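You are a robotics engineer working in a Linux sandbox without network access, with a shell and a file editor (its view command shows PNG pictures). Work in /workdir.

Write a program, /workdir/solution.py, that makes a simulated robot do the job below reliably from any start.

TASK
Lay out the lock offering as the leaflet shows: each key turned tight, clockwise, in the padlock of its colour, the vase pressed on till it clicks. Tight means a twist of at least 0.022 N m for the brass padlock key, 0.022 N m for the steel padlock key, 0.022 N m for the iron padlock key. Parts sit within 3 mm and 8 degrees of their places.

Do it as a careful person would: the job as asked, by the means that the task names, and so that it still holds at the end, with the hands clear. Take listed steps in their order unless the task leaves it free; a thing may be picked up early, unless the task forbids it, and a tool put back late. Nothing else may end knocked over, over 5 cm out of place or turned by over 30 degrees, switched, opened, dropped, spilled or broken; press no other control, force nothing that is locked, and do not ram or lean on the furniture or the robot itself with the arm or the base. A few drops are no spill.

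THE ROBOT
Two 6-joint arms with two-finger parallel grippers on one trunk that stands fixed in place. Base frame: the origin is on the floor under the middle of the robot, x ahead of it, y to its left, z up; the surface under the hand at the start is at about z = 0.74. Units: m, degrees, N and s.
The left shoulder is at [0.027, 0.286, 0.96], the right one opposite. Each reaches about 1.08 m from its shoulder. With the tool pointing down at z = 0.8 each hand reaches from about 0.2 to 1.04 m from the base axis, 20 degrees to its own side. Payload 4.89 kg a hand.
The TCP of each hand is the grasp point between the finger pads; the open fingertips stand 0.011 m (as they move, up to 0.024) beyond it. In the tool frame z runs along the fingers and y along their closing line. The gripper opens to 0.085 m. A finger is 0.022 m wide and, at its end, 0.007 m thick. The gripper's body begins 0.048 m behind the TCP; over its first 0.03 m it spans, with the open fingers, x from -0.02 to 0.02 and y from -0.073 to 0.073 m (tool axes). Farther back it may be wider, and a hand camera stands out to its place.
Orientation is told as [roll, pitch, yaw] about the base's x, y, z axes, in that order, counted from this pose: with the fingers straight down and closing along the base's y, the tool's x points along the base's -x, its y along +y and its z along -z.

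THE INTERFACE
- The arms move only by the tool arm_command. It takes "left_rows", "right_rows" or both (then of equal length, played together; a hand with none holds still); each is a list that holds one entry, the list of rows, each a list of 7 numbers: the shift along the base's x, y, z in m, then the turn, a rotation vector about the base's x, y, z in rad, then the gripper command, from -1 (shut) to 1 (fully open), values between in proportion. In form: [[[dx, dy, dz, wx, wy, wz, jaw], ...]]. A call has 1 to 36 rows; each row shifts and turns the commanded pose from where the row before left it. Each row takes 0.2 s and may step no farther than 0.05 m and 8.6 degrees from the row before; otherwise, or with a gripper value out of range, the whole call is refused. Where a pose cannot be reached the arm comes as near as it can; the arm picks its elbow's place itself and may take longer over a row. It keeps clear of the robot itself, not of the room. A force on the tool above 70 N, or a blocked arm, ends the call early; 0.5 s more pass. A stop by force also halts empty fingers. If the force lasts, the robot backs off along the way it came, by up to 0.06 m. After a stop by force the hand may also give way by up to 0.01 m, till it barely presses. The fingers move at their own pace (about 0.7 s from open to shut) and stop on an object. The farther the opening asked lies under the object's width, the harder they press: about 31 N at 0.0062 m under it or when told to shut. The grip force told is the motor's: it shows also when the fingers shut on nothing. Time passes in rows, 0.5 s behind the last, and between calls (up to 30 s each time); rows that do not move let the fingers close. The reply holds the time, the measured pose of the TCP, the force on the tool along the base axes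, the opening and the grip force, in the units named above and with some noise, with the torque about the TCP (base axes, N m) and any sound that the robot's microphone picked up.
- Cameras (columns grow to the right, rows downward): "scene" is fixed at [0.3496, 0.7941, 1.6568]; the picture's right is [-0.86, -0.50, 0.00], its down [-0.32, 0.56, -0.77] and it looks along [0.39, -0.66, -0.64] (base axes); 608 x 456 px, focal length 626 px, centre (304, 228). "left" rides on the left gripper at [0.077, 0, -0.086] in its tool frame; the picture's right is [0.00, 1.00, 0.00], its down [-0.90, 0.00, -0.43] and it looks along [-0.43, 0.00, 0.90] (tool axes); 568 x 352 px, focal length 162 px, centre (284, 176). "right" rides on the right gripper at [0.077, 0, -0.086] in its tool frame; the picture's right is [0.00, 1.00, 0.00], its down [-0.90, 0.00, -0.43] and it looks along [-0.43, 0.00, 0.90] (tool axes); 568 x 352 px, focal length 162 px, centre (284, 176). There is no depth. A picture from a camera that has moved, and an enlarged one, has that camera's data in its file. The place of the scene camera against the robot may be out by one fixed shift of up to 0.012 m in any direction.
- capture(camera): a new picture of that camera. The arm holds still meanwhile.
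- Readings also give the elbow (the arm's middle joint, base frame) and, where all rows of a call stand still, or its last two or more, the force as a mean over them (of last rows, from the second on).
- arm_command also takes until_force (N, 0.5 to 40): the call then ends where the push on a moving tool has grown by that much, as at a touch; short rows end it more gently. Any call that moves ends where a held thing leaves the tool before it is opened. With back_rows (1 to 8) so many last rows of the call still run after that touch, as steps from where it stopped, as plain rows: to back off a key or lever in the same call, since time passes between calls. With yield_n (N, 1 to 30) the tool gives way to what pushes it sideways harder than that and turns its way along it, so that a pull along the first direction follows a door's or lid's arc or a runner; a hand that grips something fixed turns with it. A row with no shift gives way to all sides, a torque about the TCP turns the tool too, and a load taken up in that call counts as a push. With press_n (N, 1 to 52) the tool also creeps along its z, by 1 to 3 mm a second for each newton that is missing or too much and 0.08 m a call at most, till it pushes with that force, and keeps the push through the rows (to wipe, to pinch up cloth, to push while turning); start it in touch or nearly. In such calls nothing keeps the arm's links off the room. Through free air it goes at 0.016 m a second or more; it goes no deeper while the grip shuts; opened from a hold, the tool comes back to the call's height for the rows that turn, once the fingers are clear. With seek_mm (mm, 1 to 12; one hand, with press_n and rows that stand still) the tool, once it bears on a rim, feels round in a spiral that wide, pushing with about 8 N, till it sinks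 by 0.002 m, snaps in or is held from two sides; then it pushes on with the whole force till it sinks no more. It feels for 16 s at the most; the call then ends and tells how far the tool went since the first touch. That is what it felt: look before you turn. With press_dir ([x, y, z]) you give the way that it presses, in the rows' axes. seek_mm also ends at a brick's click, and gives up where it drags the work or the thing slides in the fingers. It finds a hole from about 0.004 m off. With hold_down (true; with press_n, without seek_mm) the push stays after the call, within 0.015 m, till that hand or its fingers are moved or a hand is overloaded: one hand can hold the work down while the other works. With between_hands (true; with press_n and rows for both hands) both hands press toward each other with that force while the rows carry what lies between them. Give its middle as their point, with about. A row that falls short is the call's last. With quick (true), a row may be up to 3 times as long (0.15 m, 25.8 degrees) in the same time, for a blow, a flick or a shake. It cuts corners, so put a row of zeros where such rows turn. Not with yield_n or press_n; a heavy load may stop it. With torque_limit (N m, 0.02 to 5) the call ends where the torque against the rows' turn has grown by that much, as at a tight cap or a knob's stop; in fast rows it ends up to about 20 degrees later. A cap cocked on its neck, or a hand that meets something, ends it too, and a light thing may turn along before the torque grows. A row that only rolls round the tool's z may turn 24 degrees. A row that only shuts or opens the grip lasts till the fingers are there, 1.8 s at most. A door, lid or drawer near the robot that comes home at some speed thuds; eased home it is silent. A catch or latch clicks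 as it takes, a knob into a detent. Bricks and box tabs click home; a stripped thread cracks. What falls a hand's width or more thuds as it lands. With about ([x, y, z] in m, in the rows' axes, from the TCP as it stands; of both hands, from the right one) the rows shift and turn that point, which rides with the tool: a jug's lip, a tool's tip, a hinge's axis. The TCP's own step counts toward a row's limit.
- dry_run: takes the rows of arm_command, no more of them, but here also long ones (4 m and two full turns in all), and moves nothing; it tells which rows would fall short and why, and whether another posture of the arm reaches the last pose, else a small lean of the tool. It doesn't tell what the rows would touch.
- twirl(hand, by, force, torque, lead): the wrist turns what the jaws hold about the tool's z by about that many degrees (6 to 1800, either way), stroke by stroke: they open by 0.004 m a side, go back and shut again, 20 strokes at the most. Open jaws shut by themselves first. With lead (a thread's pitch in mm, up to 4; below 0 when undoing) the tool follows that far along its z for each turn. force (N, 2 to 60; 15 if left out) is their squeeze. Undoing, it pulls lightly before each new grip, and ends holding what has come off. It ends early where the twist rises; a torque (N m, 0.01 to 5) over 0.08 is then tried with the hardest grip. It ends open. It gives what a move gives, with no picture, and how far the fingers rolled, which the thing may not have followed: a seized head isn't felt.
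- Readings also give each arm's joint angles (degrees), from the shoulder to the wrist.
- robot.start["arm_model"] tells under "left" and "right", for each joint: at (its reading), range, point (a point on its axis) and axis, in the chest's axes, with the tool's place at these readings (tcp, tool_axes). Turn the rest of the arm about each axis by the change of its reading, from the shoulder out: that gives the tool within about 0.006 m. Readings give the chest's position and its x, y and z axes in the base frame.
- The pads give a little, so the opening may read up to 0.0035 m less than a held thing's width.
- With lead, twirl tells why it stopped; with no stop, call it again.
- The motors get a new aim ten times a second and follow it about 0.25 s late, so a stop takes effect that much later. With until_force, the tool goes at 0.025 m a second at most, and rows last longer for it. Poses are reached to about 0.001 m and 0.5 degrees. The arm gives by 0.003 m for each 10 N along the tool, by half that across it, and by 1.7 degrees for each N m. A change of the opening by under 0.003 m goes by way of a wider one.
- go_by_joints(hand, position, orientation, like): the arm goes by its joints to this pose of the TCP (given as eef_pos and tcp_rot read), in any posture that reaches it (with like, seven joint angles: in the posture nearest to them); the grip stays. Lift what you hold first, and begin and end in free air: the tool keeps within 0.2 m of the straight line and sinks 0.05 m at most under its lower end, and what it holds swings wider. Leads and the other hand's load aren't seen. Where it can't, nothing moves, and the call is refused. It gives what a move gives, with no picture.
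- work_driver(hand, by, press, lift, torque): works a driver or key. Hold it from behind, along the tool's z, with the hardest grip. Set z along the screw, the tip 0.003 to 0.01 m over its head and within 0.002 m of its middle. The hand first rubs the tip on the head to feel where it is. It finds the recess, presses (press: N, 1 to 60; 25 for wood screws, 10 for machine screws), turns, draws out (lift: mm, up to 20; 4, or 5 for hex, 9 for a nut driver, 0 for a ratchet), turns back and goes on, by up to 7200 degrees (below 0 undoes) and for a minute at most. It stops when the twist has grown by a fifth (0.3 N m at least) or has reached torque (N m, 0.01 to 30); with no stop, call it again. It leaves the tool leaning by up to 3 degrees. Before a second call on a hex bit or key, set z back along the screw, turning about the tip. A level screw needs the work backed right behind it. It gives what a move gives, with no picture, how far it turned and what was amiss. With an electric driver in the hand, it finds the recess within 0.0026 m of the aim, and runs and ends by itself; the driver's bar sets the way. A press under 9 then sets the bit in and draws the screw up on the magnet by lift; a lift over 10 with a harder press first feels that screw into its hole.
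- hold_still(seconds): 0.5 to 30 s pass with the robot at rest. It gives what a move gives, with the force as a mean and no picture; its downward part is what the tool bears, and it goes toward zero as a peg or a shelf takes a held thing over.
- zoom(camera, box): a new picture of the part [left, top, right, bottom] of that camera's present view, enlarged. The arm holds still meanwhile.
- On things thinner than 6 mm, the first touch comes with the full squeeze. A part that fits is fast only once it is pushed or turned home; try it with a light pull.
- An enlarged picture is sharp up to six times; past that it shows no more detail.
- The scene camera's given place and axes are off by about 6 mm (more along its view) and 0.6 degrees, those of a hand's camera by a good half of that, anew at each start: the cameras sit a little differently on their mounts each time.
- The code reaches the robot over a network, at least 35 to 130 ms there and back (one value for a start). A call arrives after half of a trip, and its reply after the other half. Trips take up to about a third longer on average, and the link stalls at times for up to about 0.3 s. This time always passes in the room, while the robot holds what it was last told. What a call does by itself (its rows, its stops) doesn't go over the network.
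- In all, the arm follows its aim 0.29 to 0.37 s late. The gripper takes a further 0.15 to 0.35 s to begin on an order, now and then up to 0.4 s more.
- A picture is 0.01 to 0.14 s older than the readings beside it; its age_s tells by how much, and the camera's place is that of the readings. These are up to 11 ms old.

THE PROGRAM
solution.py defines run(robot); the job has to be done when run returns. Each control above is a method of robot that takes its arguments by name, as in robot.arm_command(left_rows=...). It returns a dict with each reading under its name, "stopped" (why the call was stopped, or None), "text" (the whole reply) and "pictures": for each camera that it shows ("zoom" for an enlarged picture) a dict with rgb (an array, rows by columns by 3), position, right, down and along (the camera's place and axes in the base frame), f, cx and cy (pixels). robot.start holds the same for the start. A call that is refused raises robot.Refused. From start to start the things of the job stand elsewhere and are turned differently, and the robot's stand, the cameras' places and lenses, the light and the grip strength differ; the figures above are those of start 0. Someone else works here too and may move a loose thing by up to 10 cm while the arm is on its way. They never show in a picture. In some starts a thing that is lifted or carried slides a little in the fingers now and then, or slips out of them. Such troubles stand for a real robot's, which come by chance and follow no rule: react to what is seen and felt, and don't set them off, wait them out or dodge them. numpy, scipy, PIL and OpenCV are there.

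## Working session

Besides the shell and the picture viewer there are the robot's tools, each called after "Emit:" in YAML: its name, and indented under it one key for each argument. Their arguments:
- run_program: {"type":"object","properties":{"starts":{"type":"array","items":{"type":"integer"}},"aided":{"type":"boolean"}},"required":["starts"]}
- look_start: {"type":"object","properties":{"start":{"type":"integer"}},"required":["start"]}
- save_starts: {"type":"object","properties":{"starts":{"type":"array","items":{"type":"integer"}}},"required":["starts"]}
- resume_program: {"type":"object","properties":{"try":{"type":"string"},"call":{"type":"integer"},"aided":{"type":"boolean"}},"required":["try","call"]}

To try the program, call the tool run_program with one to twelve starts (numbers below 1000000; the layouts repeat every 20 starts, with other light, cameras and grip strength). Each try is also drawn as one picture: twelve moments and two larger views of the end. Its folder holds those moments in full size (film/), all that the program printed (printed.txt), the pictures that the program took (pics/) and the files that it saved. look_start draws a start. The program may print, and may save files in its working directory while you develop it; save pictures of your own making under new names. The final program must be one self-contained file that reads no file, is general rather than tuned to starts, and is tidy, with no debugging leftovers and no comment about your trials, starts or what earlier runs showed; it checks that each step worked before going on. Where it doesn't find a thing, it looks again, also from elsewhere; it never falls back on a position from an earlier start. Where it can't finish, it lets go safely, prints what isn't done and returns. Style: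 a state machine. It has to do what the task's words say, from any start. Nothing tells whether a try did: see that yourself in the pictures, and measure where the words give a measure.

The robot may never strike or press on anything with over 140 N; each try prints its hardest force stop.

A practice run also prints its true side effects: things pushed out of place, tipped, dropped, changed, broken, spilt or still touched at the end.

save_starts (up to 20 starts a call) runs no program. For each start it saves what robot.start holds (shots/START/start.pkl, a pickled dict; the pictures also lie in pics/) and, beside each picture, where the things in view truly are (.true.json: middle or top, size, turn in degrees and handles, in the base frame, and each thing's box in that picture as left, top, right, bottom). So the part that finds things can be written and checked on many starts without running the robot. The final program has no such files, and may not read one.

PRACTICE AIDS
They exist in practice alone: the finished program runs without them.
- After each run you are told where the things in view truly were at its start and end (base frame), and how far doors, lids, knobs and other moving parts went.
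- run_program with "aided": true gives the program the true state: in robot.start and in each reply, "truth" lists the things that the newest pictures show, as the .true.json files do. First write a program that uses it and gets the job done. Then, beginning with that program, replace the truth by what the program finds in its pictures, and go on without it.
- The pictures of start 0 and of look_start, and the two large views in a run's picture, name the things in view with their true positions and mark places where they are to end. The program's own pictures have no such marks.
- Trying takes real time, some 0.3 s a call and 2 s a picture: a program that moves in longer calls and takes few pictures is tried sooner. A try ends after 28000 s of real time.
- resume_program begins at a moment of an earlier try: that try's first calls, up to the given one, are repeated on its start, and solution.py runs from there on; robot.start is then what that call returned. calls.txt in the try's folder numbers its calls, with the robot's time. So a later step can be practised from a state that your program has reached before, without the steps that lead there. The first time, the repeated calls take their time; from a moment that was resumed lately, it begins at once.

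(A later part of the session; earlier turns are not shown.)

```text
truly, at the end (base frame, m): copper lock dish middle [0.786, 0.016, 0.769], turned -90.0 degrees; brass padlock middle [0.842, 0.015, 0.776], turned -1.0 degrees; steel padlock middle [0.757, 0.064, 0.776], turned 121.0 degrees; iron padlock middle [0.757, -0.034, 0.776], turned -121.0 degrees; kumkum cup middle [0.817, 0.07, 0.781], turned 79.0 degrees; turmeric cup middle [0.817, -0.039, 0.781], turned 57.0 degrees; rice cup middle [0.722, 0.015, 0.781], turned -84.0 degrees; pink rose middle [0.785, 0.015, 0.817], turned 81.0 degrees; brass padlock key middle [0.832, 0.015, 0.795], turned 178.0 degrees; steel padlock key middle [0.762, 0.056, 0.795], turned 121.0 degrees; iron padlock key middle [0.762, -0.025, 0.795], turned 60.0 degrees; brass bud vase middle [0.786, 0.016, 0.792], turned 85.0 degrees
steel padlock: 0.5 mm off, -0.3 mm up, tilted 0.1, turned -0.2
brass padlock: 0.8 mm off, -0.9 mm up, tilted 1.4, turned 0.5
iron padlock: 0.6 mm off, -0.6 mm up, tilted 0.4, turned 0.2
steel key: 0.3 mm off, 0.5 mm up, tilted 2.1, turned -0.4
steel key: turned by 185 degrees, to a twist of 0.070 N m
steel key: 0.2 mm off, 0.7 mm up, tilted 1.7, turned 0.5
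steel padlock: 1.2 mm off, -0.7 mm up, tilted 0.2, turned -4.1
steel padlock: 0.4 mm off, -0.4 mm up, tilted 0.6, turned 0.5
brass key: 0.5 mm off, 0.6 mm up, tilted 1.5, turned -1.1
brass key: turned by 188 degrees, to a twist of 0.113 N m
brass key: 0.5 mm off, 0.3 mm up, tilted 0.8, turned -2.0
brass padlock: 0.8 mm off, -0.9 mm up, tilted 1.1, turned -5.6
brass padlock: 1.0 mm off, -0.8 mm up, tilted 2.2, turned 0.1
iron key: 0.4 mm off, 0.7 mm up, tilted 1.8, turned 1.6
iron key: turned by 188 degrees, to a twist of 0.063 N m
iron key: 0.1 mm off, 0.2 mm up, tilted 2.5, turned 0.4
iron padlock: 0.2 mm off, -0.4 mm up, tilted 0.4, turned -5.7
iron padlock: 0.2 mm off, -0.6 mm up, tilted 0.1, turned -0.7
kumkum cup: 0.4 mm off, -0.5 mm up, tilted 1.5, turned 0.0
turmeric cup: 0.3 mm off, -0.6 mm up, tilted 2.0, turned 0.0
rice cup: 0.7 mm off, -0.7 mm up, tilted 0.6, turned 0.0
vase: 0.1 mm off, -0.4 mm up, tilted 0.9, turned 0.0
rose: 0.6 mm off, 0.1 mm up, tilted 2.2, turned 0.0
The lock offering is laid out.

start 169: the program ran to its end; ended at 1050 s after 591 calls; force stops 0; side effects: none; picture: runs/029_start169/film.png
truly, at the start (base frame, m): copper lock dish middle [0.635, 0.015, 0.769], turned -90.0 degrees; brass padlock middle [0.752, 0.241, 0.758], turned 105.0 degrees; steel padlock middle [0.662, 0.265, 0.758], turned 166.0 degrees; iron padlock middle [0.56, 0.215, 0.758], turned 116.0 degrees; kumkum cup middle [0.528, -0.273, 0.754], turned 3.0 degrees; turmeric cup middle [0.668, -0.16, 0.763], turned -14.0 degrees; rice cup middle [0.491, 0.095, 0.754], turned 179.0 degrees; pink rose middle [0.453, -0.191, 0.766], turned 13.0 degrees; brass padlock key middle [0.727, -0.18, 0.775], turned -90.0 degrees; steel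 padlock key middle [0.727, -0.225, 0.775], turned -90.0 degrees; iron padlock key middle [0.727, -0.135, 0.775], turned -90.0 degrees; brass bud vase middle [0.465, -0.085, 0.761], turned -108.0 degrees; blue felt board middle [0.635, 0.015, 0.754], turned -90.0 degrees
truly, at the end (base frame, m): copper lock dish middle [0.634, 0.016, 0.769], turned -90.0 degrees; brass padlock middle [0.691, 0.017, 0.776], turned 1.0 degrees; steel padlock middle [0.605, 0.066, 0.776], turned 121.0 degrees; iron padlock middle [0.606, -0.033, 0.776], turned -120.0 degrees; kumkum cup middle [0.666, 0.071, 0.781], turned 3.0 degrees; turmeric cup middle [0.666, -0.039, 0.781], turned -14.0 degrees; rice cup middle [0.572, 0.016, 0.781], turned 179.0 degrees; pink rose middle [0.635, 0.017, 0.817], turned 12.0 degrees; brass padlock key middle [0.682, 0.017, 0.795], turned -177.0 degrees; steel padlock key middle [0.61, 0.057, 0.795], turned 120.0 degrees; iron padlock key middle [0.611, -0.024, 0.795], turned 61.0 degrees; brass bud vase middle [0.634, 0.016, 0.792], turned -107.0 degrees
iron padlock: 0.6 mm off, -0.6 mm up, tilted 0.8, turned 0.1
steel padlock: 0.1 mm off, -0.4 mm up, tilted 0.4, turned -0.3
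brass padlock: 0.5 mm off, -0.7 mm up, tilted 1.8, turned -0.1
steel key: 0.2 mm off, 0.2 mm up, tilted 2.4, turned -0.0
steel key: turned by 189 degrees, to a twist of 0.088 N m
steel key: 0.1 mm off, -0.3 mm up, tilted 1.6, turned -0.5
steel padlock: 0.6 mm off, -0.5 mm up, tilted 0.4, turned -6.9
steel padlock: 0.6 mm off, -0.4 mm up, tilted 0.6, turned 0.3
brass key, pick: it slipped out of the fingers
brass key: 0.7 mm off, 1.1 mm up, tilted 0.8, turned 0.9
brass key: turned by 185 degrees, to a twist of 0.063 N m
brass key: 0.2 mm off, 0.3 mm up, tilted 3.9, turned 1.2
brass padlock: 0.7 mm off, -0.7 mm up, tilted 1.5, turned -4.8
brass padlock: 0.3 mm off, -0.8 mm up, tilted 1.8, turned 1.8
iron key: 0.1 mm off, 0.2 mm up, tilted 2.9, turned 0.3
iron key: turned by 186 degrees, to a twist of 0.141 N m
iron key: 0.1 mm off, -0.2 mm up, tilted 2.9, turned 1.1
iron padlock: 0.5 mm off, -0.6 mm up, tilted 0.5, turned -6.2
iron padlock: 0.2 mm off, -0.6 mm up, tilted 0.3, turned -0.2
turmeric cup: 0.4 mm off, -0.4 mm up, tilted 2.9, turned 0.0
kumkum cup: 0.6 mm off, -0.3 mm up, tilted 2.1, turned 0.0
rice cup: 0.2 mm off, 0.1 mm up, tilted 2.3, turned 0.0
vase: 0.2 mm off, -0.1 mm up, tilted 0.5, turned 0.0
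rose: 1.3 mm off, 0.3 mm up, tilted 6.4, turned 0.0
The lock offering is laid out.

start 173: the program ran to its end; ended at 1136 s after 621 calls; force stops 0; side effects: none; picture: runs/029_start173/film.png
truly, at the start (base frame, m): copper lock dish middle [0.835, 0.065, 0.769], turned -90.0 degrees; brass padlock middle [0.915, 0.277, 0.758], turned 41.0 degrees; steel padlock middle [0.597, 0.128, 0.749], turned 79.0 degrees; iron padlock middle [0.573, 0.017, 0.749], turned -124.0 degrees; kumkum cup middle [0.865, -0.253, 0.754], turned 26.0 degrees; turmeric cup middle [0.803, -0.178, 0.763], turned 25.0 degrees; rice cup middle [0.727, -0.142, 0.763], turned -9.0 degrees; pink rose middle [0.802, -0.257, 0.766], turned -151.0 degrees; brass padlock key middle [0.927, -0.13, 0.775], turned -90.0 degrees; steel padlock key middle [0.927, -0.175, 0.775], turned -90.0 degrees; iron padlock key middle [0.927, -0.085, 0.775], turned -90.0 degrees; brass bud vase middle [1.066, -0.2, 0.761], turned 96.0 degrees; blue felt board middle [0.835, 0.065, 0.754], turned -90.0 degrees
truly, at the end (base frame, m): copper lock dish middle [0.834, 0.065, 0.769], turned -90.0 degrees; brass padlock middle [0.891, 0.066, 0.776], turned 0.0 degrees; steel padlock middle [0.805, 0.114, 0.776], turned 120.0 degrees; iron padlock middle [0.805, 0.016, 0.776], turned -120.0 degrees; kumkum cup middle [0.865, 0.12, 0.781], turned 130.0 degrees; turmeric cup middle [0.865, 0.011, 0.781], turned 42.0 degrees; rice cup middle [0.771, 0.065, 0.781], turned -9.0 degrees; pink rose middle [0.834, 0.065, 0.817], turned -44.0 degrees; brass padlock key middle [0.881, 0.066, 0.795], turned 2.0 degrees; steel padlock key middle [0.81, 0.106, 0.795], turned 119.0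 degrees; iron padlock key middle [0.81, 0.024, 0.795], turned 60.0 degrees; brass bud vase middle [0.834, 0.065, 0.792], turned 121.0 degrees
iron padlock: 0.5 mm off, -0.8 mm up, tilted 0.4, turned -0.3
steel padlock: 0.3 mm off, -0.8 mm up, tilted 0.6, turned -0.2
brass padlock: 0.5 mm off, -0.7 mm up, tilted 0.1, turned 0.6
steel key: 0.5 mm off, 0.5 mm up, tilted 0.5, turned -1.0
steel key: turned by 188 degrees, to a twist of 0.065 N m
steel key: 0.1 mm off, 0.1 mm up, tilted 1.0, turned -0.9
steel padlock: 0.7 mm off, -0.7 mm up, tilted 0.2, turned -7.0
steel padlock: 0.8 mm off, -0.6 mm up, tilted 0.7, turned -0.0
brass key: 0.4 mm off, 0.3 mm up, tilted 1.5, turned 2.0
brass key: turned by 148 degrees, to a twist of -0.002 N m
brass key: 0.3 mm off, 0.2 mm up, tilted 1.5, turned 33.3
brass key: turned by 37 degrees, to a twist of 0.068 N m
brass key: 0.3 mm off, -0.0 mm up, tilted 1.9, turned 1.3
brass padlock: 0.5 mm off, -0.9 mm up, tilted 0.2, turned -5.8
brass padlock: 0.8 mm off, -0.7 mm up, tilted 1.6, turned -0.4
iron key: 0.1 mm off, 0.4 mm up, tilted 3.2, turned -0.3
iron key: turned by 186 degrees, to a twist of 0.107 N m
iron key: 0.2 mm off, -0.4 mm up, tilted 3.1, turned 0.7
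iron padlock: 0.5 mm off, -0.7 mm up, tilted 0.4, turned -6.4
iron padlock: 0.4 mm off, -0.8 mm up, tilted 0.4, turned 0.1
turmeric cup: 0.4 mm off, -0.9 mm up, tilted 1.8, turned 0.0
kumkum cup: 0.3 mm off, -0.6 mm up, tilted 0.8, turned 0.0
rice cup: 0.8 mm off, -0.4 mm up, tilted 1.6, turned 0.0
vase: 0.2 mm off, -0.3 mm up, tilted 0.8, turned 0.0
rose: 0.9 mm off, -1.1 mm up, tilted 5.0, turned 0.0
The lock offering is laid out.

start 176: the program ran to its end; ended at 1110 s after 631 calls; force stops 0; side effects: none; picture: runs/029_start176/film.png
truly, at the start (base frame, m): copper lock dish middle [0.685, -0.035, 0.769], turned -90.0 degrees; brass padlock middle [0.659, 0.163, 0.758], turned -139.0 degrees; steel padlock middle [0.581, 0.23, 0.758], turned 100.0 degrees; iron padlock middle [0.79, 0.221, 0.758], turned -171.0 degrees; kumkum cup middle [0.432, -0.153, 0.754], turned -89.0 degrees; turmeric cup middle [0.9, -0.285, 0.754], turned -103.0 degrees; rice cup middle [0.706, -0.34, 0.754], turned 69.0 degrees; pink rose middle [0.644, -0.356, 0.766], turned -40.0 degrees; brass padlock key middle [0.777, -0.23, 0.775], turned -90.0 degrees; steel padlock key middle [0.777, -0.275, 0.775], turned -90.0 degrees; iron padlock key middle [0.777, -0.185, 0.775], turned -90.0 degrees; brass bud vase middle [0.531, -0.045, 0.761], turned -59.0 degrees; blue felt board middle [0.685, -0.035, 0.754], turned -90.0 degrees; lock offering leaflet middle [0.941, 0.012, 0.873], turned -89.0 degrees
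truly, at the end (base frame, m): copper lock dish middle [0.685, -0.035, 0.769], turned -90.0 degrees; brass padlock middle [0.742, -0.035, 0.776], turned 2.0 degrees; steel padlock middle [0.656, 0.015, 0.776], turned 121.0 degrees; iron padlock middle [0.657, -0.084, 0.776], turned -120.0 degrees; kumkum cup middle [0.716, 0.02, 0.781], turned -90.0 degrees; turmeric cup middle [0.716, -0.09, 0.781], turned -103.0 degrees; rice cup middle [0.622, -0.034, 0.781], turned 69.0 degrees; pink rose middle [0.685, -0.035, 0.817], turned -31.0 degrees; brass padlock key middle [0.732, -0.035, 0.795], turned 1.0 degrees; steel padlock key middle [0.661, 0.006, 0.795], turned 121.0 degrees; iron padlock key middle [0.662, -0.076, 0.795], turned 61.0 degrees; brass bud vase middle [0.685, -0.035, 0.792], turned -45.0 degrees
brass padlock: 0.6 mm off, -0.6 mm up, tilted 0.7, turned -0.2
steel padlock: 0.4 mm off, -0.3 mm up, tilted 0.5, turned -0.3
iron padlock: 0.1 mm off, -0.3 mm up, tilted 0.2, turned 0.5
steel key: 0.1 mm off, 0.8 mm up, tilted 2.2, turned 1.9
steel key: turned by 187 degrees, to a twist of 0.133 N m
steel key: 0.2 mm off, 0.4 mm up, tilted 2.3, turned 2.5
steel padlock: 0.6 mm off, -0.7 mm up, tilted 0.5, turned -7.6
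steel padlock: 0.5 mm off, 0.1 mm up, tilted 1.2, turned 1.0
brass key: 0.5 mm off, 0.3 mm up, tilted 1.2, turned -1.2
brass key: turned by 186 degrees, to a twist of 0.102 N m
brass key: 0.0 mm off, 0.2 mm up, tilted 0.8, turned -1.0
brass padlock: 0.6 mm off, -0.8 mm up, tilted 0.4, turned -6.4
brass padlock: 0.1 mm off, -0.6 mm up, tilted 1.5, turned 2.3
iron key: 0.3 mm off, 0.5 mm up, tilted 1.4, turned 0.1
iron key: turned by 189 degrees, to a twist of 0.108 N m
iron key: 0.7 mm off, 1.0 mm up, tilted 2.8, turned 2.4
iron padlock: 0.6 mm off, -0.3 mm up, tilted 0.0, turned -6.4
iron padlock: 0.5 mm off, -0.4 mm up, tilted 0.4, turned 0.5
rice cup: 0.8 mm off, -0.4 mm up, tilted 0.2, turned 0.0
kumkum cup: 0.5 mm off, -0.2 mm up, tilted 0.8, turned 0.0
turmeric cup: 0.7 mm off, -0.4 mm up, tilted 2.1, turned 0.0
vase: 0.1 mm off, -0.0 mm up, tilted 0.4, turned 0.0
rose: 0.6 mm off, -0.2 mm up, tilted 4.2, turned 0.0
The lock offering is laid out.

start 178: the program ran to its end; ended at 1379 s after 769 calls; force stops 0; side effects: none; picture: runs/029_start178/film.png
truly, at the start (base frame, m): copper lock dish middle [0.685, 0.065, 0.769], turned -90.0 degrees; brass padlock middle [0.589, 0.348, 0.752], turned 57.0 degrees; steel padlock middle [0.486, 0.173, 0.749], turned 122.0 degrees; iron padlock middle [0.576, 0.215, 0.758], turned -11.0 degrees; kumkum cup middle [0.496, 0.104, 0.754], turned -3.0 degrees; turmeric cup middle [0.418, 0.053, 0.754], turned -144.0 degrees; rice cup middle [0.685, -0.103, 0.763], turned 178.0 degrees; pink rose middle [0.641, -0.241, 0.766], turned -4.0 degrees; brass padlock key middle [0.777, -0.13, 0.775], turned -90.0 degrees; steel padlock key middle [0.777, -0.175, 0.775], turned -90.0 degrees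; iron padlock key middle [0.777, -0.085, 0.775], turned -90.0 degrees; brass bud vase middle [0.858, -0.145, 0.751], turned 76.0 degrees; blue felt board middle [0.685, 0.065, 0.754], turned -90.0 degrees
truly, at the end (base frame, m): copper lock dish middle [0.684, 0.064, 0.769], turned -87.0 degrees; brass padlock middle [0.741, 0.067, 0.776], turned 4.0 degrees; steel padlock middle [0.653, 0.112, 0.776], turned 123.0 degrees; iron padlock middle [0.657, 0.013, 0.776], turned -117.0 degrees; kumkum cup middle [0.713, 0.12, 0.781], turned -1.0 degrees; turmeric cup middle [0.719, 0.011, 0.781], turned -143.0 degrees; rice cup middle [0.621, 0.06, 0.781], turned -171.0 degrees; pink rose middle [0.685, 0.064, 0.817], turned -11.0 degrees; brass padlock key middle [0.731, 0.066, 0.795], turned 4.0 degrees; steel padlock key middle [0.658, 0.104, 0.795], turned 124.0 degrees; iron padlock key middle [0.662, 0.022, 0.795], turned 63.0 degrees; brass bud vase middle [0.684, 0.064, 0.792], turned 72.0 degrees
iron padlock: 0.7 mm off, -0.4 mm up, tilted 0.8, turned -0.2
brass padlock: 0.9 mm off, -0.4 mm up, tilted 1.0, turned -0.2
steel padlock: 0.7 mm off, -0.5 mm up, tilted 0.3, turned -0.1
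steel key: 0.1 mm off, 0.9 mm up, tilted 1.0, turned 0.6
steel key: turned by 187 degrees, to a twist of 0.096 N m
steel key: 0.1 mm off, 0.3 mm up, tilted 1.1, turned 1.6
steel padlock: 0.4 mm off, -0.5 mm up, tilted 0.1, turned -6.3
steel padlock: 0.7 mm off, -0.4 mm up, tilted 1.2, turned -0.7
brass key: 0.1 mm off, 0.0 mm up, tilted 1.6, turned 0.5
brass key: turned by 186 degrees, to a twist of 0.097 N m
brass key: 0.3 mm off, -0.1 mm up, tilted 0.2, turned -0.0
brass padlock: 0.5 mm off, -0.9 mm up, tilted 0.4, turned -6.4
brass padlock: 0.6 mm off, -0.8 mm up, tilted 1.8, turned 6.8
brass padlock: 0.5 mm off, -0.6 mm up, tilted 1.7, turned 1.2
iron key: 0.3 mm off, 0.8 mm up, tilted 2.5, turned -0.6
iron key: turned by 186 degrees, to a twist of 0.102 N m
iron key: 0.1 mm off, 0.3 mm up, tilted 3.0, turned -0.8
iron padlock: 0.6 mm off, -0.6 mm up, tilted 0.8, turned -5.8
iron padlock: 0.6 mm off, -0.5 mm up, tilted 0.2, turned -0.2
rice cup, pick: the fingers closed to 0.0 mm
rice cup: 0.7 mm off, -0.2 mm up, tilted 1.3, turned 0.0
turmeric cup, pick: it slipped out of the fingers
turmeric cup: 0.6 mm off, -0.8 mm up, tilted 1.0, turned 0.0
kumkum cup: 0.5 mm off, -0.3 mm up, tilted 2.1, turned 0.0
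vase: 0.1 mm off, -0.2 mm up, tilted 0.4, turned 0.0
rose: 1.6 mm off, -0.4 mm up, tilted 4.7, turned 0.0
The lock offering is laid out.

start 160: the program ran to its end; ended at 1268 s after 725 calls; force stops 0; side effects: none; picture: runs/029_start160/film.png
truly, at the start (base frame, m): copper lock dish middle [0.835, -0.035, 0.769], turned -90.0 degrees; brass padlock middle [0.918, 0.135, 0.758], turned 70.0 degrees; steel padlock middle [0.701, 0.124, 0.757], turned -80.0 degrees; iron padlock middle [0.746, 0.223, 0.758], turned -75.0 degrees; kumkum cup middle [0.995, -0.28, 0.754], turned 68.0 degrees; turmeric cup middle [0.604, -0.13, 0.754], turned -28.0 degrees; rice cup middle [0.709, -0.384, 0.754], turned 26.0 degrees; pink rose middle [0.681, 0.011, 0.766], turned 67.0 degrees; brass padlock key middle [0.927, -0.23, 0.775], turned -90.0 degrees; steel padlock key middle [0.927, -0.275, 0.775], turned -90.0 degrees; iron padlock key middle [0.927, -0.185, 0.775], turned -90.0 degrees; brass bud vase middle [0.619, -0.196, 0.761], turned 20.0 degrees; blue felt board middle [0.835, -0.035, 0.754], turned -90.0 degrees
truly, at the end (base frame, m): copper lock dish middle [0.835, -0.035, 0.769], turned -90.0 degrees; brass padlock middle [0.892, -0.035, 0.776], turned 0.0 degrees; steel padlock middle [0.806, 0.014, 0.776], turned 121.0 degrees; iron padlock middle [0.807, -0.083, 0.776], turned -120.0 degrees; kumkum cup middle [0.867, 0.02, 0.781], turned -18.0 degrees; turmeric cup middle [0.866, -0.089, 0.781], turned -28.0 degrees; rice cup middle [0.771, -0.035, 0.781], turned 26.0 degrees; pink rose middle [0.835, -0.035, 0.817], turned 73.0 degrees; brass padlock key middle [0.882, -0.035, 0.795], turned -177.0 degrees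; steel padlock key middle [0.811, 0.005, 0.795], turned 122.0 degrees; iron padlock key middle [0.811, -0.075, 0.795], turned 60.0 degrees; brass bud vase middle [0.835, -0.035, 0.792], turned 20.0 degrees
iron padlock: 0.6 mm off, -0.3 mm up, tilted 0.3, turned -0.3
brass padlock, pick: the fingers closed to 0.0 mm
brass padlock: 0.9 mm off, -0.3 mm up, tilted 0.7, turned 0.2
steel padlock: 0.4 mm off, -0.6 mm up, tilted 0.4, turned -0.2
steel key: 0.2 mm off, 0.4 mm up, tilted 2.4, turned 1.2
steel key: turned by 186 degrees, to a twist of 0.092 N m
steel key: 0.0 mm off, -0.1 mm up, tilted 1.8, turned 1.2
steel padlock: 0.5 mm off, -0.3 mm up, tilted 0.4, turned -6.6
steel padlock: 0.8 mm off, -0.4 mm up, tilted 0.5, turned 0.5
brass key: 0.2 mm off, 0.4 mm up, tilted 2.5, turned 2.1
brass key: turned by 78 degrees, to a twist of 0.005 N m
brass key: 0.2 mm off, 0.9 mm up, tilted 2.9, turned -72.8
brass key: turned by 109 degrees, to a twist of 0.073 N m
brass key: 0.1 mm off, -0.0 mm up, tilted 2.8, turned 1.9
brass padlock: 0.7 mm off, -0.6 mm up, tilted 0.6, turned -5.4
brass padlock: 0.1 mm off, -0.4 mm up, tilted 0.4, turned 0.2
iron key: 0.5 mm off, 0.9 mm up, tilted 2.1, turned -0.4
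iron key: turned by 188 degrees, to a twist of 0.072 N m
iron key: 0.4 mm off, 0.2 mm up, tilted 2.3, turned -0.8
iron padlock: 0.5 mm off, -0.3 mm up, tilted 0.3, turned -6.1
iron padlock: 0.6 mm off, -0.4 mm up, tilted 0.4, turned -0.0
turmeric cup: 0.6 mm off, -0.2 mm up, tilted 2.1, turned 0.0
rice cup: 0.9 mm off, -0.2 mm up, tilted 0.6, turned 0.0
kumkum cup: 0.8 mm off, -0.4 mm up, tilted 0.5, turned 0.0
vase: 0.2 mm off, 0.0 mm up, tilted 0.3, turned 0.0
rose: 0.4 mm off, 1.1 mm up, tilted 3.3, turned 0.0
The lock offering is laid out.

start 162: the program ran to its end; ended at 1246 s after 725 calls; force stops 0; side effects: none; picture: runs/029_start162/film.png
truly, at the start (base frame, m): copper lock dish middle [0.64, 0.026, 0.769], turned -91.0 degrees; brass padlock middle [0.58, 0.201, 0.758], turned -6.0 degrees; steel padlock middle [0.724, 0.294, 0.759], turned -139.0 degrees; iron padlock middle [0.441, 0.136, 0.749], turned -56.0 degrees; kumkum cup middle [0.606, -0.145, 0.763], turned -18.0 degrees; turmeric cup middle [0.376, -0.16, 0.754], turned -155.0 degrees; rice cup middle [0.524, -0.316, 0.754], turned -94.0 degrees; pink rose middle [0.458, 0.061, 0.766], turned 17.0 degrees; brass padlock key middle [0.728, -0.171, 0.775], turned -91.0 degrees; steel padlock key middle [0.727, -0.216, 0.775], turned -91.0 degrees; iron padlock key middle [0.729, -0.126, 0.775], turned -91.0 degrees; brass bud vase middle [0.406, -0.002, 0.761], turned -90.0 degrees; blue felt board middle [0.64, 0.026, 0.754], turned -91.0 degrees
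truly, at the end (base frame, m): copper lock dish middle [0.639, 0.027, 0.769], turned -92.0 degrees; brass padlock middle [0.696, 0.025, 0.776], turned -2.0 degrees; steel padlock middle [0.613, 0.077, 0.776], turned 119.0 degrees; iron padlock middle [0.61, -0.021, 0.776], turned -119.0 degrees; kumkum cup middle [0.672, 0.081, 0.781], turned -19.0 degrees; turmeric cup middle [0.67, -0.029, 0.781], turned 99.0 degrees; rice cup middle [0.576, 0.028, 0.781], turned -93.0 degrees; pink rose middle [0.639, 0.026, 0.817], turned 16.0 degrees; brass padlock key middle [0.686, 0.025, 0.795], turned 179.0 degrees; steel padlock key middle [0.617, 0.069, 0.795], turned 120.0 degrees; iron padlock key middle [0.615, -0.013, 0.795], turned 59.0 degrees; brass bud vase middle [0.639, 0.027, 0.792], turned -94.0 degrees
brass padlock: 0.7 mm off, -0.5 mm up, tilted 1.4, turned 0.5
iron padlock: 0.7 mm off, -0.2 mm up, tilted 0.2, turned -0.6
steel padlock: 0.3 mm off, -0.2 mm up, tilted 0.4, turned -0.2
steel key: 0.1 mm off, 1.1 mm up, tilted 3.6, turned 1.0
steel key: turned by 188 degrees, to a twist of 0.115 N m
steel key: 0.3 mm off, 0.4 mm up, tilted 1.5, turned 1.1
steel padlock: 0.6 mm off, -0.4 mm up, tilted 0.2, turned -6.7
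steel padlock: 0.7 mm off, -0.5 mm up, tilted 0.6, turned 0.9
brass key: 0.6 mm off, 0.2 mm up, tilted 0.9, turned 1.4
brass key: turned by 187 degrees, to a twist of 0.063 N m
brass key: 0.1 mm off, 0.2 mm up, tilted 2.9, turned -0.8
brass padlock: 0.4 mm off, -0.7 mm up, tilted 1.0, turned -5.0
brass padlock: 0.7 mm off, -0.9 mm up, tilted 1.8, turned 0.6
iron key: 1.3 mm off, 1.7 mm up, tilted 3.6, turned 1.9
iron key: turned by 191 degrees, to a twist of 0.086 N m
iron key: 0.1 mm off, 0.2 mm up, tilted 1.7, turned -1.7
iron padlock: 0.5 mm off, -0.4 mm up, tilted 0.2, turned -5.9
iron padlock: 0.7 mm off, -0.5 mm up, tilted 0.4, turned 2.3
kumkum cup: 0.5 mm off, -0.4 mm up, tilted 0.6, turned 0.0
turmeric cup, pick: it slipped out of the fingers
turmeric cup: 1.0 mm off, -0.8 mm up, tilted 1.1, turned 0.0
rice cup: 0.6 mm off, -0.4 mm up, tilted 0.1, turned 0.0
vase: 0.1 mm off, -0.1 mm up, tilted 0.3, turned 0.0
rose: 2.1 mm off, 0.0 mm up, tilted 5.4, turned 0.0
The lock offering is laid out.

start 166: the program ran to its end; ended at 1181 s after 607 calls; force stops 0; side effects: none; picture: runs/029_start166/film.png
truly, at the start (base frame, m): copper lock dish middle [0.835, -0.035, 0.769], turned -90.0 degrees; brass padlock middle [0.733, 0.172, 0.758], turned 99.0 degrees; steel padlock middle [0.813, 0.146, 0.758], turned 110.0 degrees; iron padlock middle [0.788, 0.247, 0.754], turned 7.0 degrees; kumkum cup middle [0.762, -0.295, 0.763], turned -157.0 degrees; turmeric cup middle [0.656, -0.23, 0.754], turned -153.0 degrees; rice cup middle [0.744, -0.357, 0.754], turned -141.0 degrees; pink rose middle [1.011, -0.307, 0.766], turned -23.0 degrees; brass padlock key middle [0.927, -0.23, 0.775], turned -90.0 degrees; steel padlock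 key middle [0.927, -0.275, 0.775], turned -90.0 degrees; iron padlock key middle [0.927, -0.185, 0.775], turned -90.0 degrees; brass bud vase middle [0.891, -0.256, 0.769], turned 101.0 degrees
truly, at the end (base frame, m): copper lock dish middle [0.836, -0.036, 0.769], turned -87.0 degrees; brass padlock middle [0.892, -0.033, 0.776], turned 3.0 degrees; steel padlock middle [0.805, 0.012, 0.776], turned 123.0 degrees; iron padlock middle [0.81, -0.087, 0.776], turned -117.0 degrees; kumkum cup middle [0.864, 0.02, 0.781], turned 129.0 degrees; turmeric cup middle [0.87, -0.088, 0.781], turned -151.0 degrees; rice cup middle [0.773, -0.039, 0.781], turned -137.0 degrees; pink rose middle [0.835, -0.036, 0.817], turned -22.0 degrees; brass padlock key middle [0.882, -0.033, 0.795], turned -178.0 degrees; steel padlock key middle [0.811, 0.004, 0.795], turned 125.0 degrees; iron padlock key middle [0.814, -0.078, 0.795], turned 62.0 degrees; brass bud vase middle [0.836, -0.036, 0.792], turned 104.0 degrees
brass padlock: 0.7 mm off, -0.6 mm up, tilted 0.6, turned -4.5
brass padlock: 0.5 mm off, -0.6 mm up, tilted 0.4, turned 0.2
steel padlock: 0.1 mm off, -0.4 mm up, tilted 0.5, turned 0.3
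iron padlock: 0.4 mm off, -0.1 mm up, tilted 0.3, turned -0.6
steel key: 0.2 mm off, 0.5 mm up, tilted 2.6, turned 2.1
steel key: turned by 188 degrees, to a twist of 0.088 N m
steel key: 0.1 mm off, 0.4 mm up, tilted 1.2, turned 2.0
steel padlock: 0.7 mm off, -0.4 mm up, tilted 0.2, turned -6.4
steel padlock: 0.5 mm off, -0.5 mm up, tilted 0.3, turned 0.8
brass key: 0.4 mm off, 0.5 mm up, tilted 1.4, turned -0.6
brass key: turned by 81 degrees, to a twist of 0.008 N m
brass key: 0.2 mm off, 0.9 mm up, tilted 2.9, turned -78.1
brass key: turned by 108 degrees, to a twist of 0.099 N m
brass key: 0.1 mm off, 0.2 mm up, tilted 2.6, turned -0.6
brass padlock: 0.6 mm off, -0.6 mm up, tilted 0.6, turned -6.0
brass padlock: 0.6 mm off, -0.4 mm up, tilted 0.7, turned 6.6
brass padlock: 0.9 mm off, -0.1 mm up, tilted 0.8, turned -0.9
iron key: 0.3 mm off, 0.3 mm up, tilted 2.2, turned 0.2
iron key: turned by 187 degrees, to a twist of 0.075 N m
iron key: 0.5 mm off, 0.7 mm up, tilted 2.7, turned 0.6
iron padlock: 0.7 mm off, -0.2 mm up, tilted 0.2, turned -6.5
iron padlock: 0.5 mm off, -0.3 mm up, tilted 0.7, turned -1.0
rice cup: 0.4 mm off, 0.0 mm up, tilted 1.1, turned 0.0
turmeric cup: 0.8 mm off, -0.3 mm up, tilted 1.7, turned 0.0
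kumkum cup: 0.8 mm off, -0.4 mm up, tilted 0.8, turned 0.0
vase: 0.2 mm off, 0.1 mm up, tilted 0.3, turned 0.0
rose: 0.3 mm off, 0.1 mm up, tilted 2.5, turned 0.0
The lock offering is laid out.

start 170: the program ran to its end; ended at 1134 s after 620 calls; force stops 0; side effects: none; picture: runs/029_start170/film.png
truly, at the start (base frame, m): copper lock dish middle [0.685, 0.065, 0.769], turned -90.0 degrees; brass padlock middle [0.533, 0.314, 0.751], turned -178.0 degrees; steel padlock middle [0.671, 0.319, 0.758], turned 81.0 degrees; iron padlock middle [0.487, 0.108, 0.749], turned -139.0 degrees; kumkum cup middle [0.717, -0.28, 0.754], turned -108.0 degrees; turmeric cup middle [0.617, -0.234, 0.754], turned -1.0 degrees; rice cup middle [0.929, -0.232, 0.754], turned -72.0 degrees; pink rose middle [0.828, -0.196, 0.766], turned -159.0 degrees; brass padlock key middle [0.777, -0.13, 0.775], turned -90.0 degrees; steel padlock key middle [0.777, -0.175, 0.775], turned -90.0 degrees; iron padlock key middle [0.777, -0.085, 0.775], turned -90.0 degrees; brass bud vase middle [0.543, -0.139, 0.761], turned 0.0 degrees; blue felt board middle [0.685, 0.065, 0.754], turned -90.0 degrees; lock offering leaflet middle [0.943, 0.107, 0.873], turned -88.0 degrees
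truly, at the end (base frame, m): copper lock dish middle [0.684, 0.065, 0.769], turned -90.0 degrees; brass padlock middle [0.741, 0.066, 0.776], turned 0.0 degrees; steel padlock middle [0.656, 0.114, 0.776], turned 121.0 degrees; iron padlock middle [0.656, 0.016, 0.776], turned -120.0 degrees; kumkum cup middle [0.715, 0.12, 0.781], turned -109.0 degrees; turmeric cup middle [0.715, 0.011, 0.781], turned 34.0 degrees; rice cup middle [0.622, 0.066, 0.781], turned -72.0 degrees; pink rose middle [0.685, 0.065, 0.817], turned -162.0 degrees; brass padlock key middle [0.731, 0.066, 0.795], turned -179.0 degrees; steel padlock key middle [0.662, 0.106, 0.795], turned 121.0 degrees; iron padlock key middle [0.66, 0.025, 0.795], turned 61.0 degrees; brass bud vase middle [0.684, 0.065, 0.792], turned 0.0 degrees
brass padlock: 0.8 mm off, -0.6 mm up, tilted 1.6, turned 0.8
steel padlock: 0.2 mm off, -0.2 mm up, tilted 0.5, turned -0.2
iron padlock: 0.3 mm off, -0.3 mm up, tilted 0.1, turned -0.3
steel key: 0.1 mm off, 0.9 mm up, tilted 2.5, turned 0.4
steel key: turned by 187 degrees, to a twist of 0.086 N m
steel key: 0.4 mm off, 0.8 mm up, tilted 2.5, turned 0.2
steel padlock: 0.7 mm off, -0.6 mm up, tilted 0.7, turned -6.7
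steel padlock: 0.5 mm off, -0.4 mm up, tilted 2.1, turned 0.6
brass key: 0.5 mm off, 0.6 mm up, tilted 1.3, turned -1.2
brass key: turned by 186 degrees, to a twist of 0.110 N m
brass key: 0.2 mm off, 0.3 mm up, tilted 3.4, turned 0.4
brass padlock: 0.7 mm off, -0.7 mm up, tilted 1.3, turned -5.5
brass padlock: 0.8 mm off, -0.2 mm up, tilted 1.4, turned -0.7
iron key: 1.7 mm off, 1.6 mm up, tilted 3.5, turned 8.3
iron key: turned by 193 degrees, to a twist of 0.070 N m
iron key: 0.2 mm off, 0.3 mm up, tilted 1.4, turned 0.0
iron padlock: 0.5 mm off, -0.5 mm up, tilted 0.1, turned -6.0
iron padlock: 0.7 mm off, -0.3 mm up, tilted 1.2, turned 1.1
rice cup: 0.1 mm off, -0.0 mm up, tilted 1.7, turned 0.0
kumkum cup: 0.9 mm off, 0.1 mm up, tilted 1.9, turned 0.0
turmeric cup: 0.9 mm off, -0.1 mm up, tilted 1.4, turned 0.0
vase: 0.1 mm off, -0.2 mm up, tilted 0.6, turned 0.0
rose: 0.8 mm off, 1.1 mm up, tilted 4.4, turned 0.0
The lock offering is laid out.
```

```bash
cd /workdir; ls; ls dev; wc -l src/*.py; ls -d 029* */029* 2>/dev/null | head -20
```

```text
dev
pics
runs
shots
solution.py
src
start0
v
base0.py
base1.py
build.sh
cal0.py
cases.pkl
chaos.py
collect.py
dig.py
dm.py
ds.py
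e2.py
e3.py
e4.py
e5.py
e6.py
e7.py
ed.py
found.pkl
hg.py
keysonly.py
lib.py
lint.py
loads.py
meas.py
meas2.py
mkresume.py
mont.py
opt.py
ortho0.py
r1.py
r2.py
r3.py
r4.py
r5.py
r6.py
r7.py
r8.py
reach.py
rec.py
resume.py
spy.py
src_v1
story.py
t1.py
t10.py
t2.py
t3.py
t4.py
t5.py
t6.py
t7.py
t8.py
t9.py
tr.sh
x9.npy
   304 src/a_geom.py
   122 src/b_shapes.py
   172 src/c_arm.py
   305 src/d_view.py
   299 src/e_world.py
   344 src/f_plan.py
   699 src/g_job.py
  2245 total
runs/029_start160
runs/029_start161
runs/029_start162
runs/029_start164
runs/029_start165
runs/029_start166
runs/029_start168
runs/029_start169
runs/029_start170
runs/029_start173
runs/029_start176
runs/029_start178
```

```bash
cd /workdir; cat dev/tr.sh
```

```text
# trouble digest of runs: dev/tr.sh 019
for d in /workdir/runs/$1_start*; do echo "--- ${d##*/} $(tail -2 $d/log.txt | tr '\n' ' ')"; grep -E "^[a-z].*, [a-z]+: |^the search|not where|TRUTH|left the tool|== survey #[1-9]|heard=thud|Traceback|Error" $d/log.txt | grep -v "mm off" | cut -c1-${3:-150} | uniq -c | head -${2:-14}; done
```

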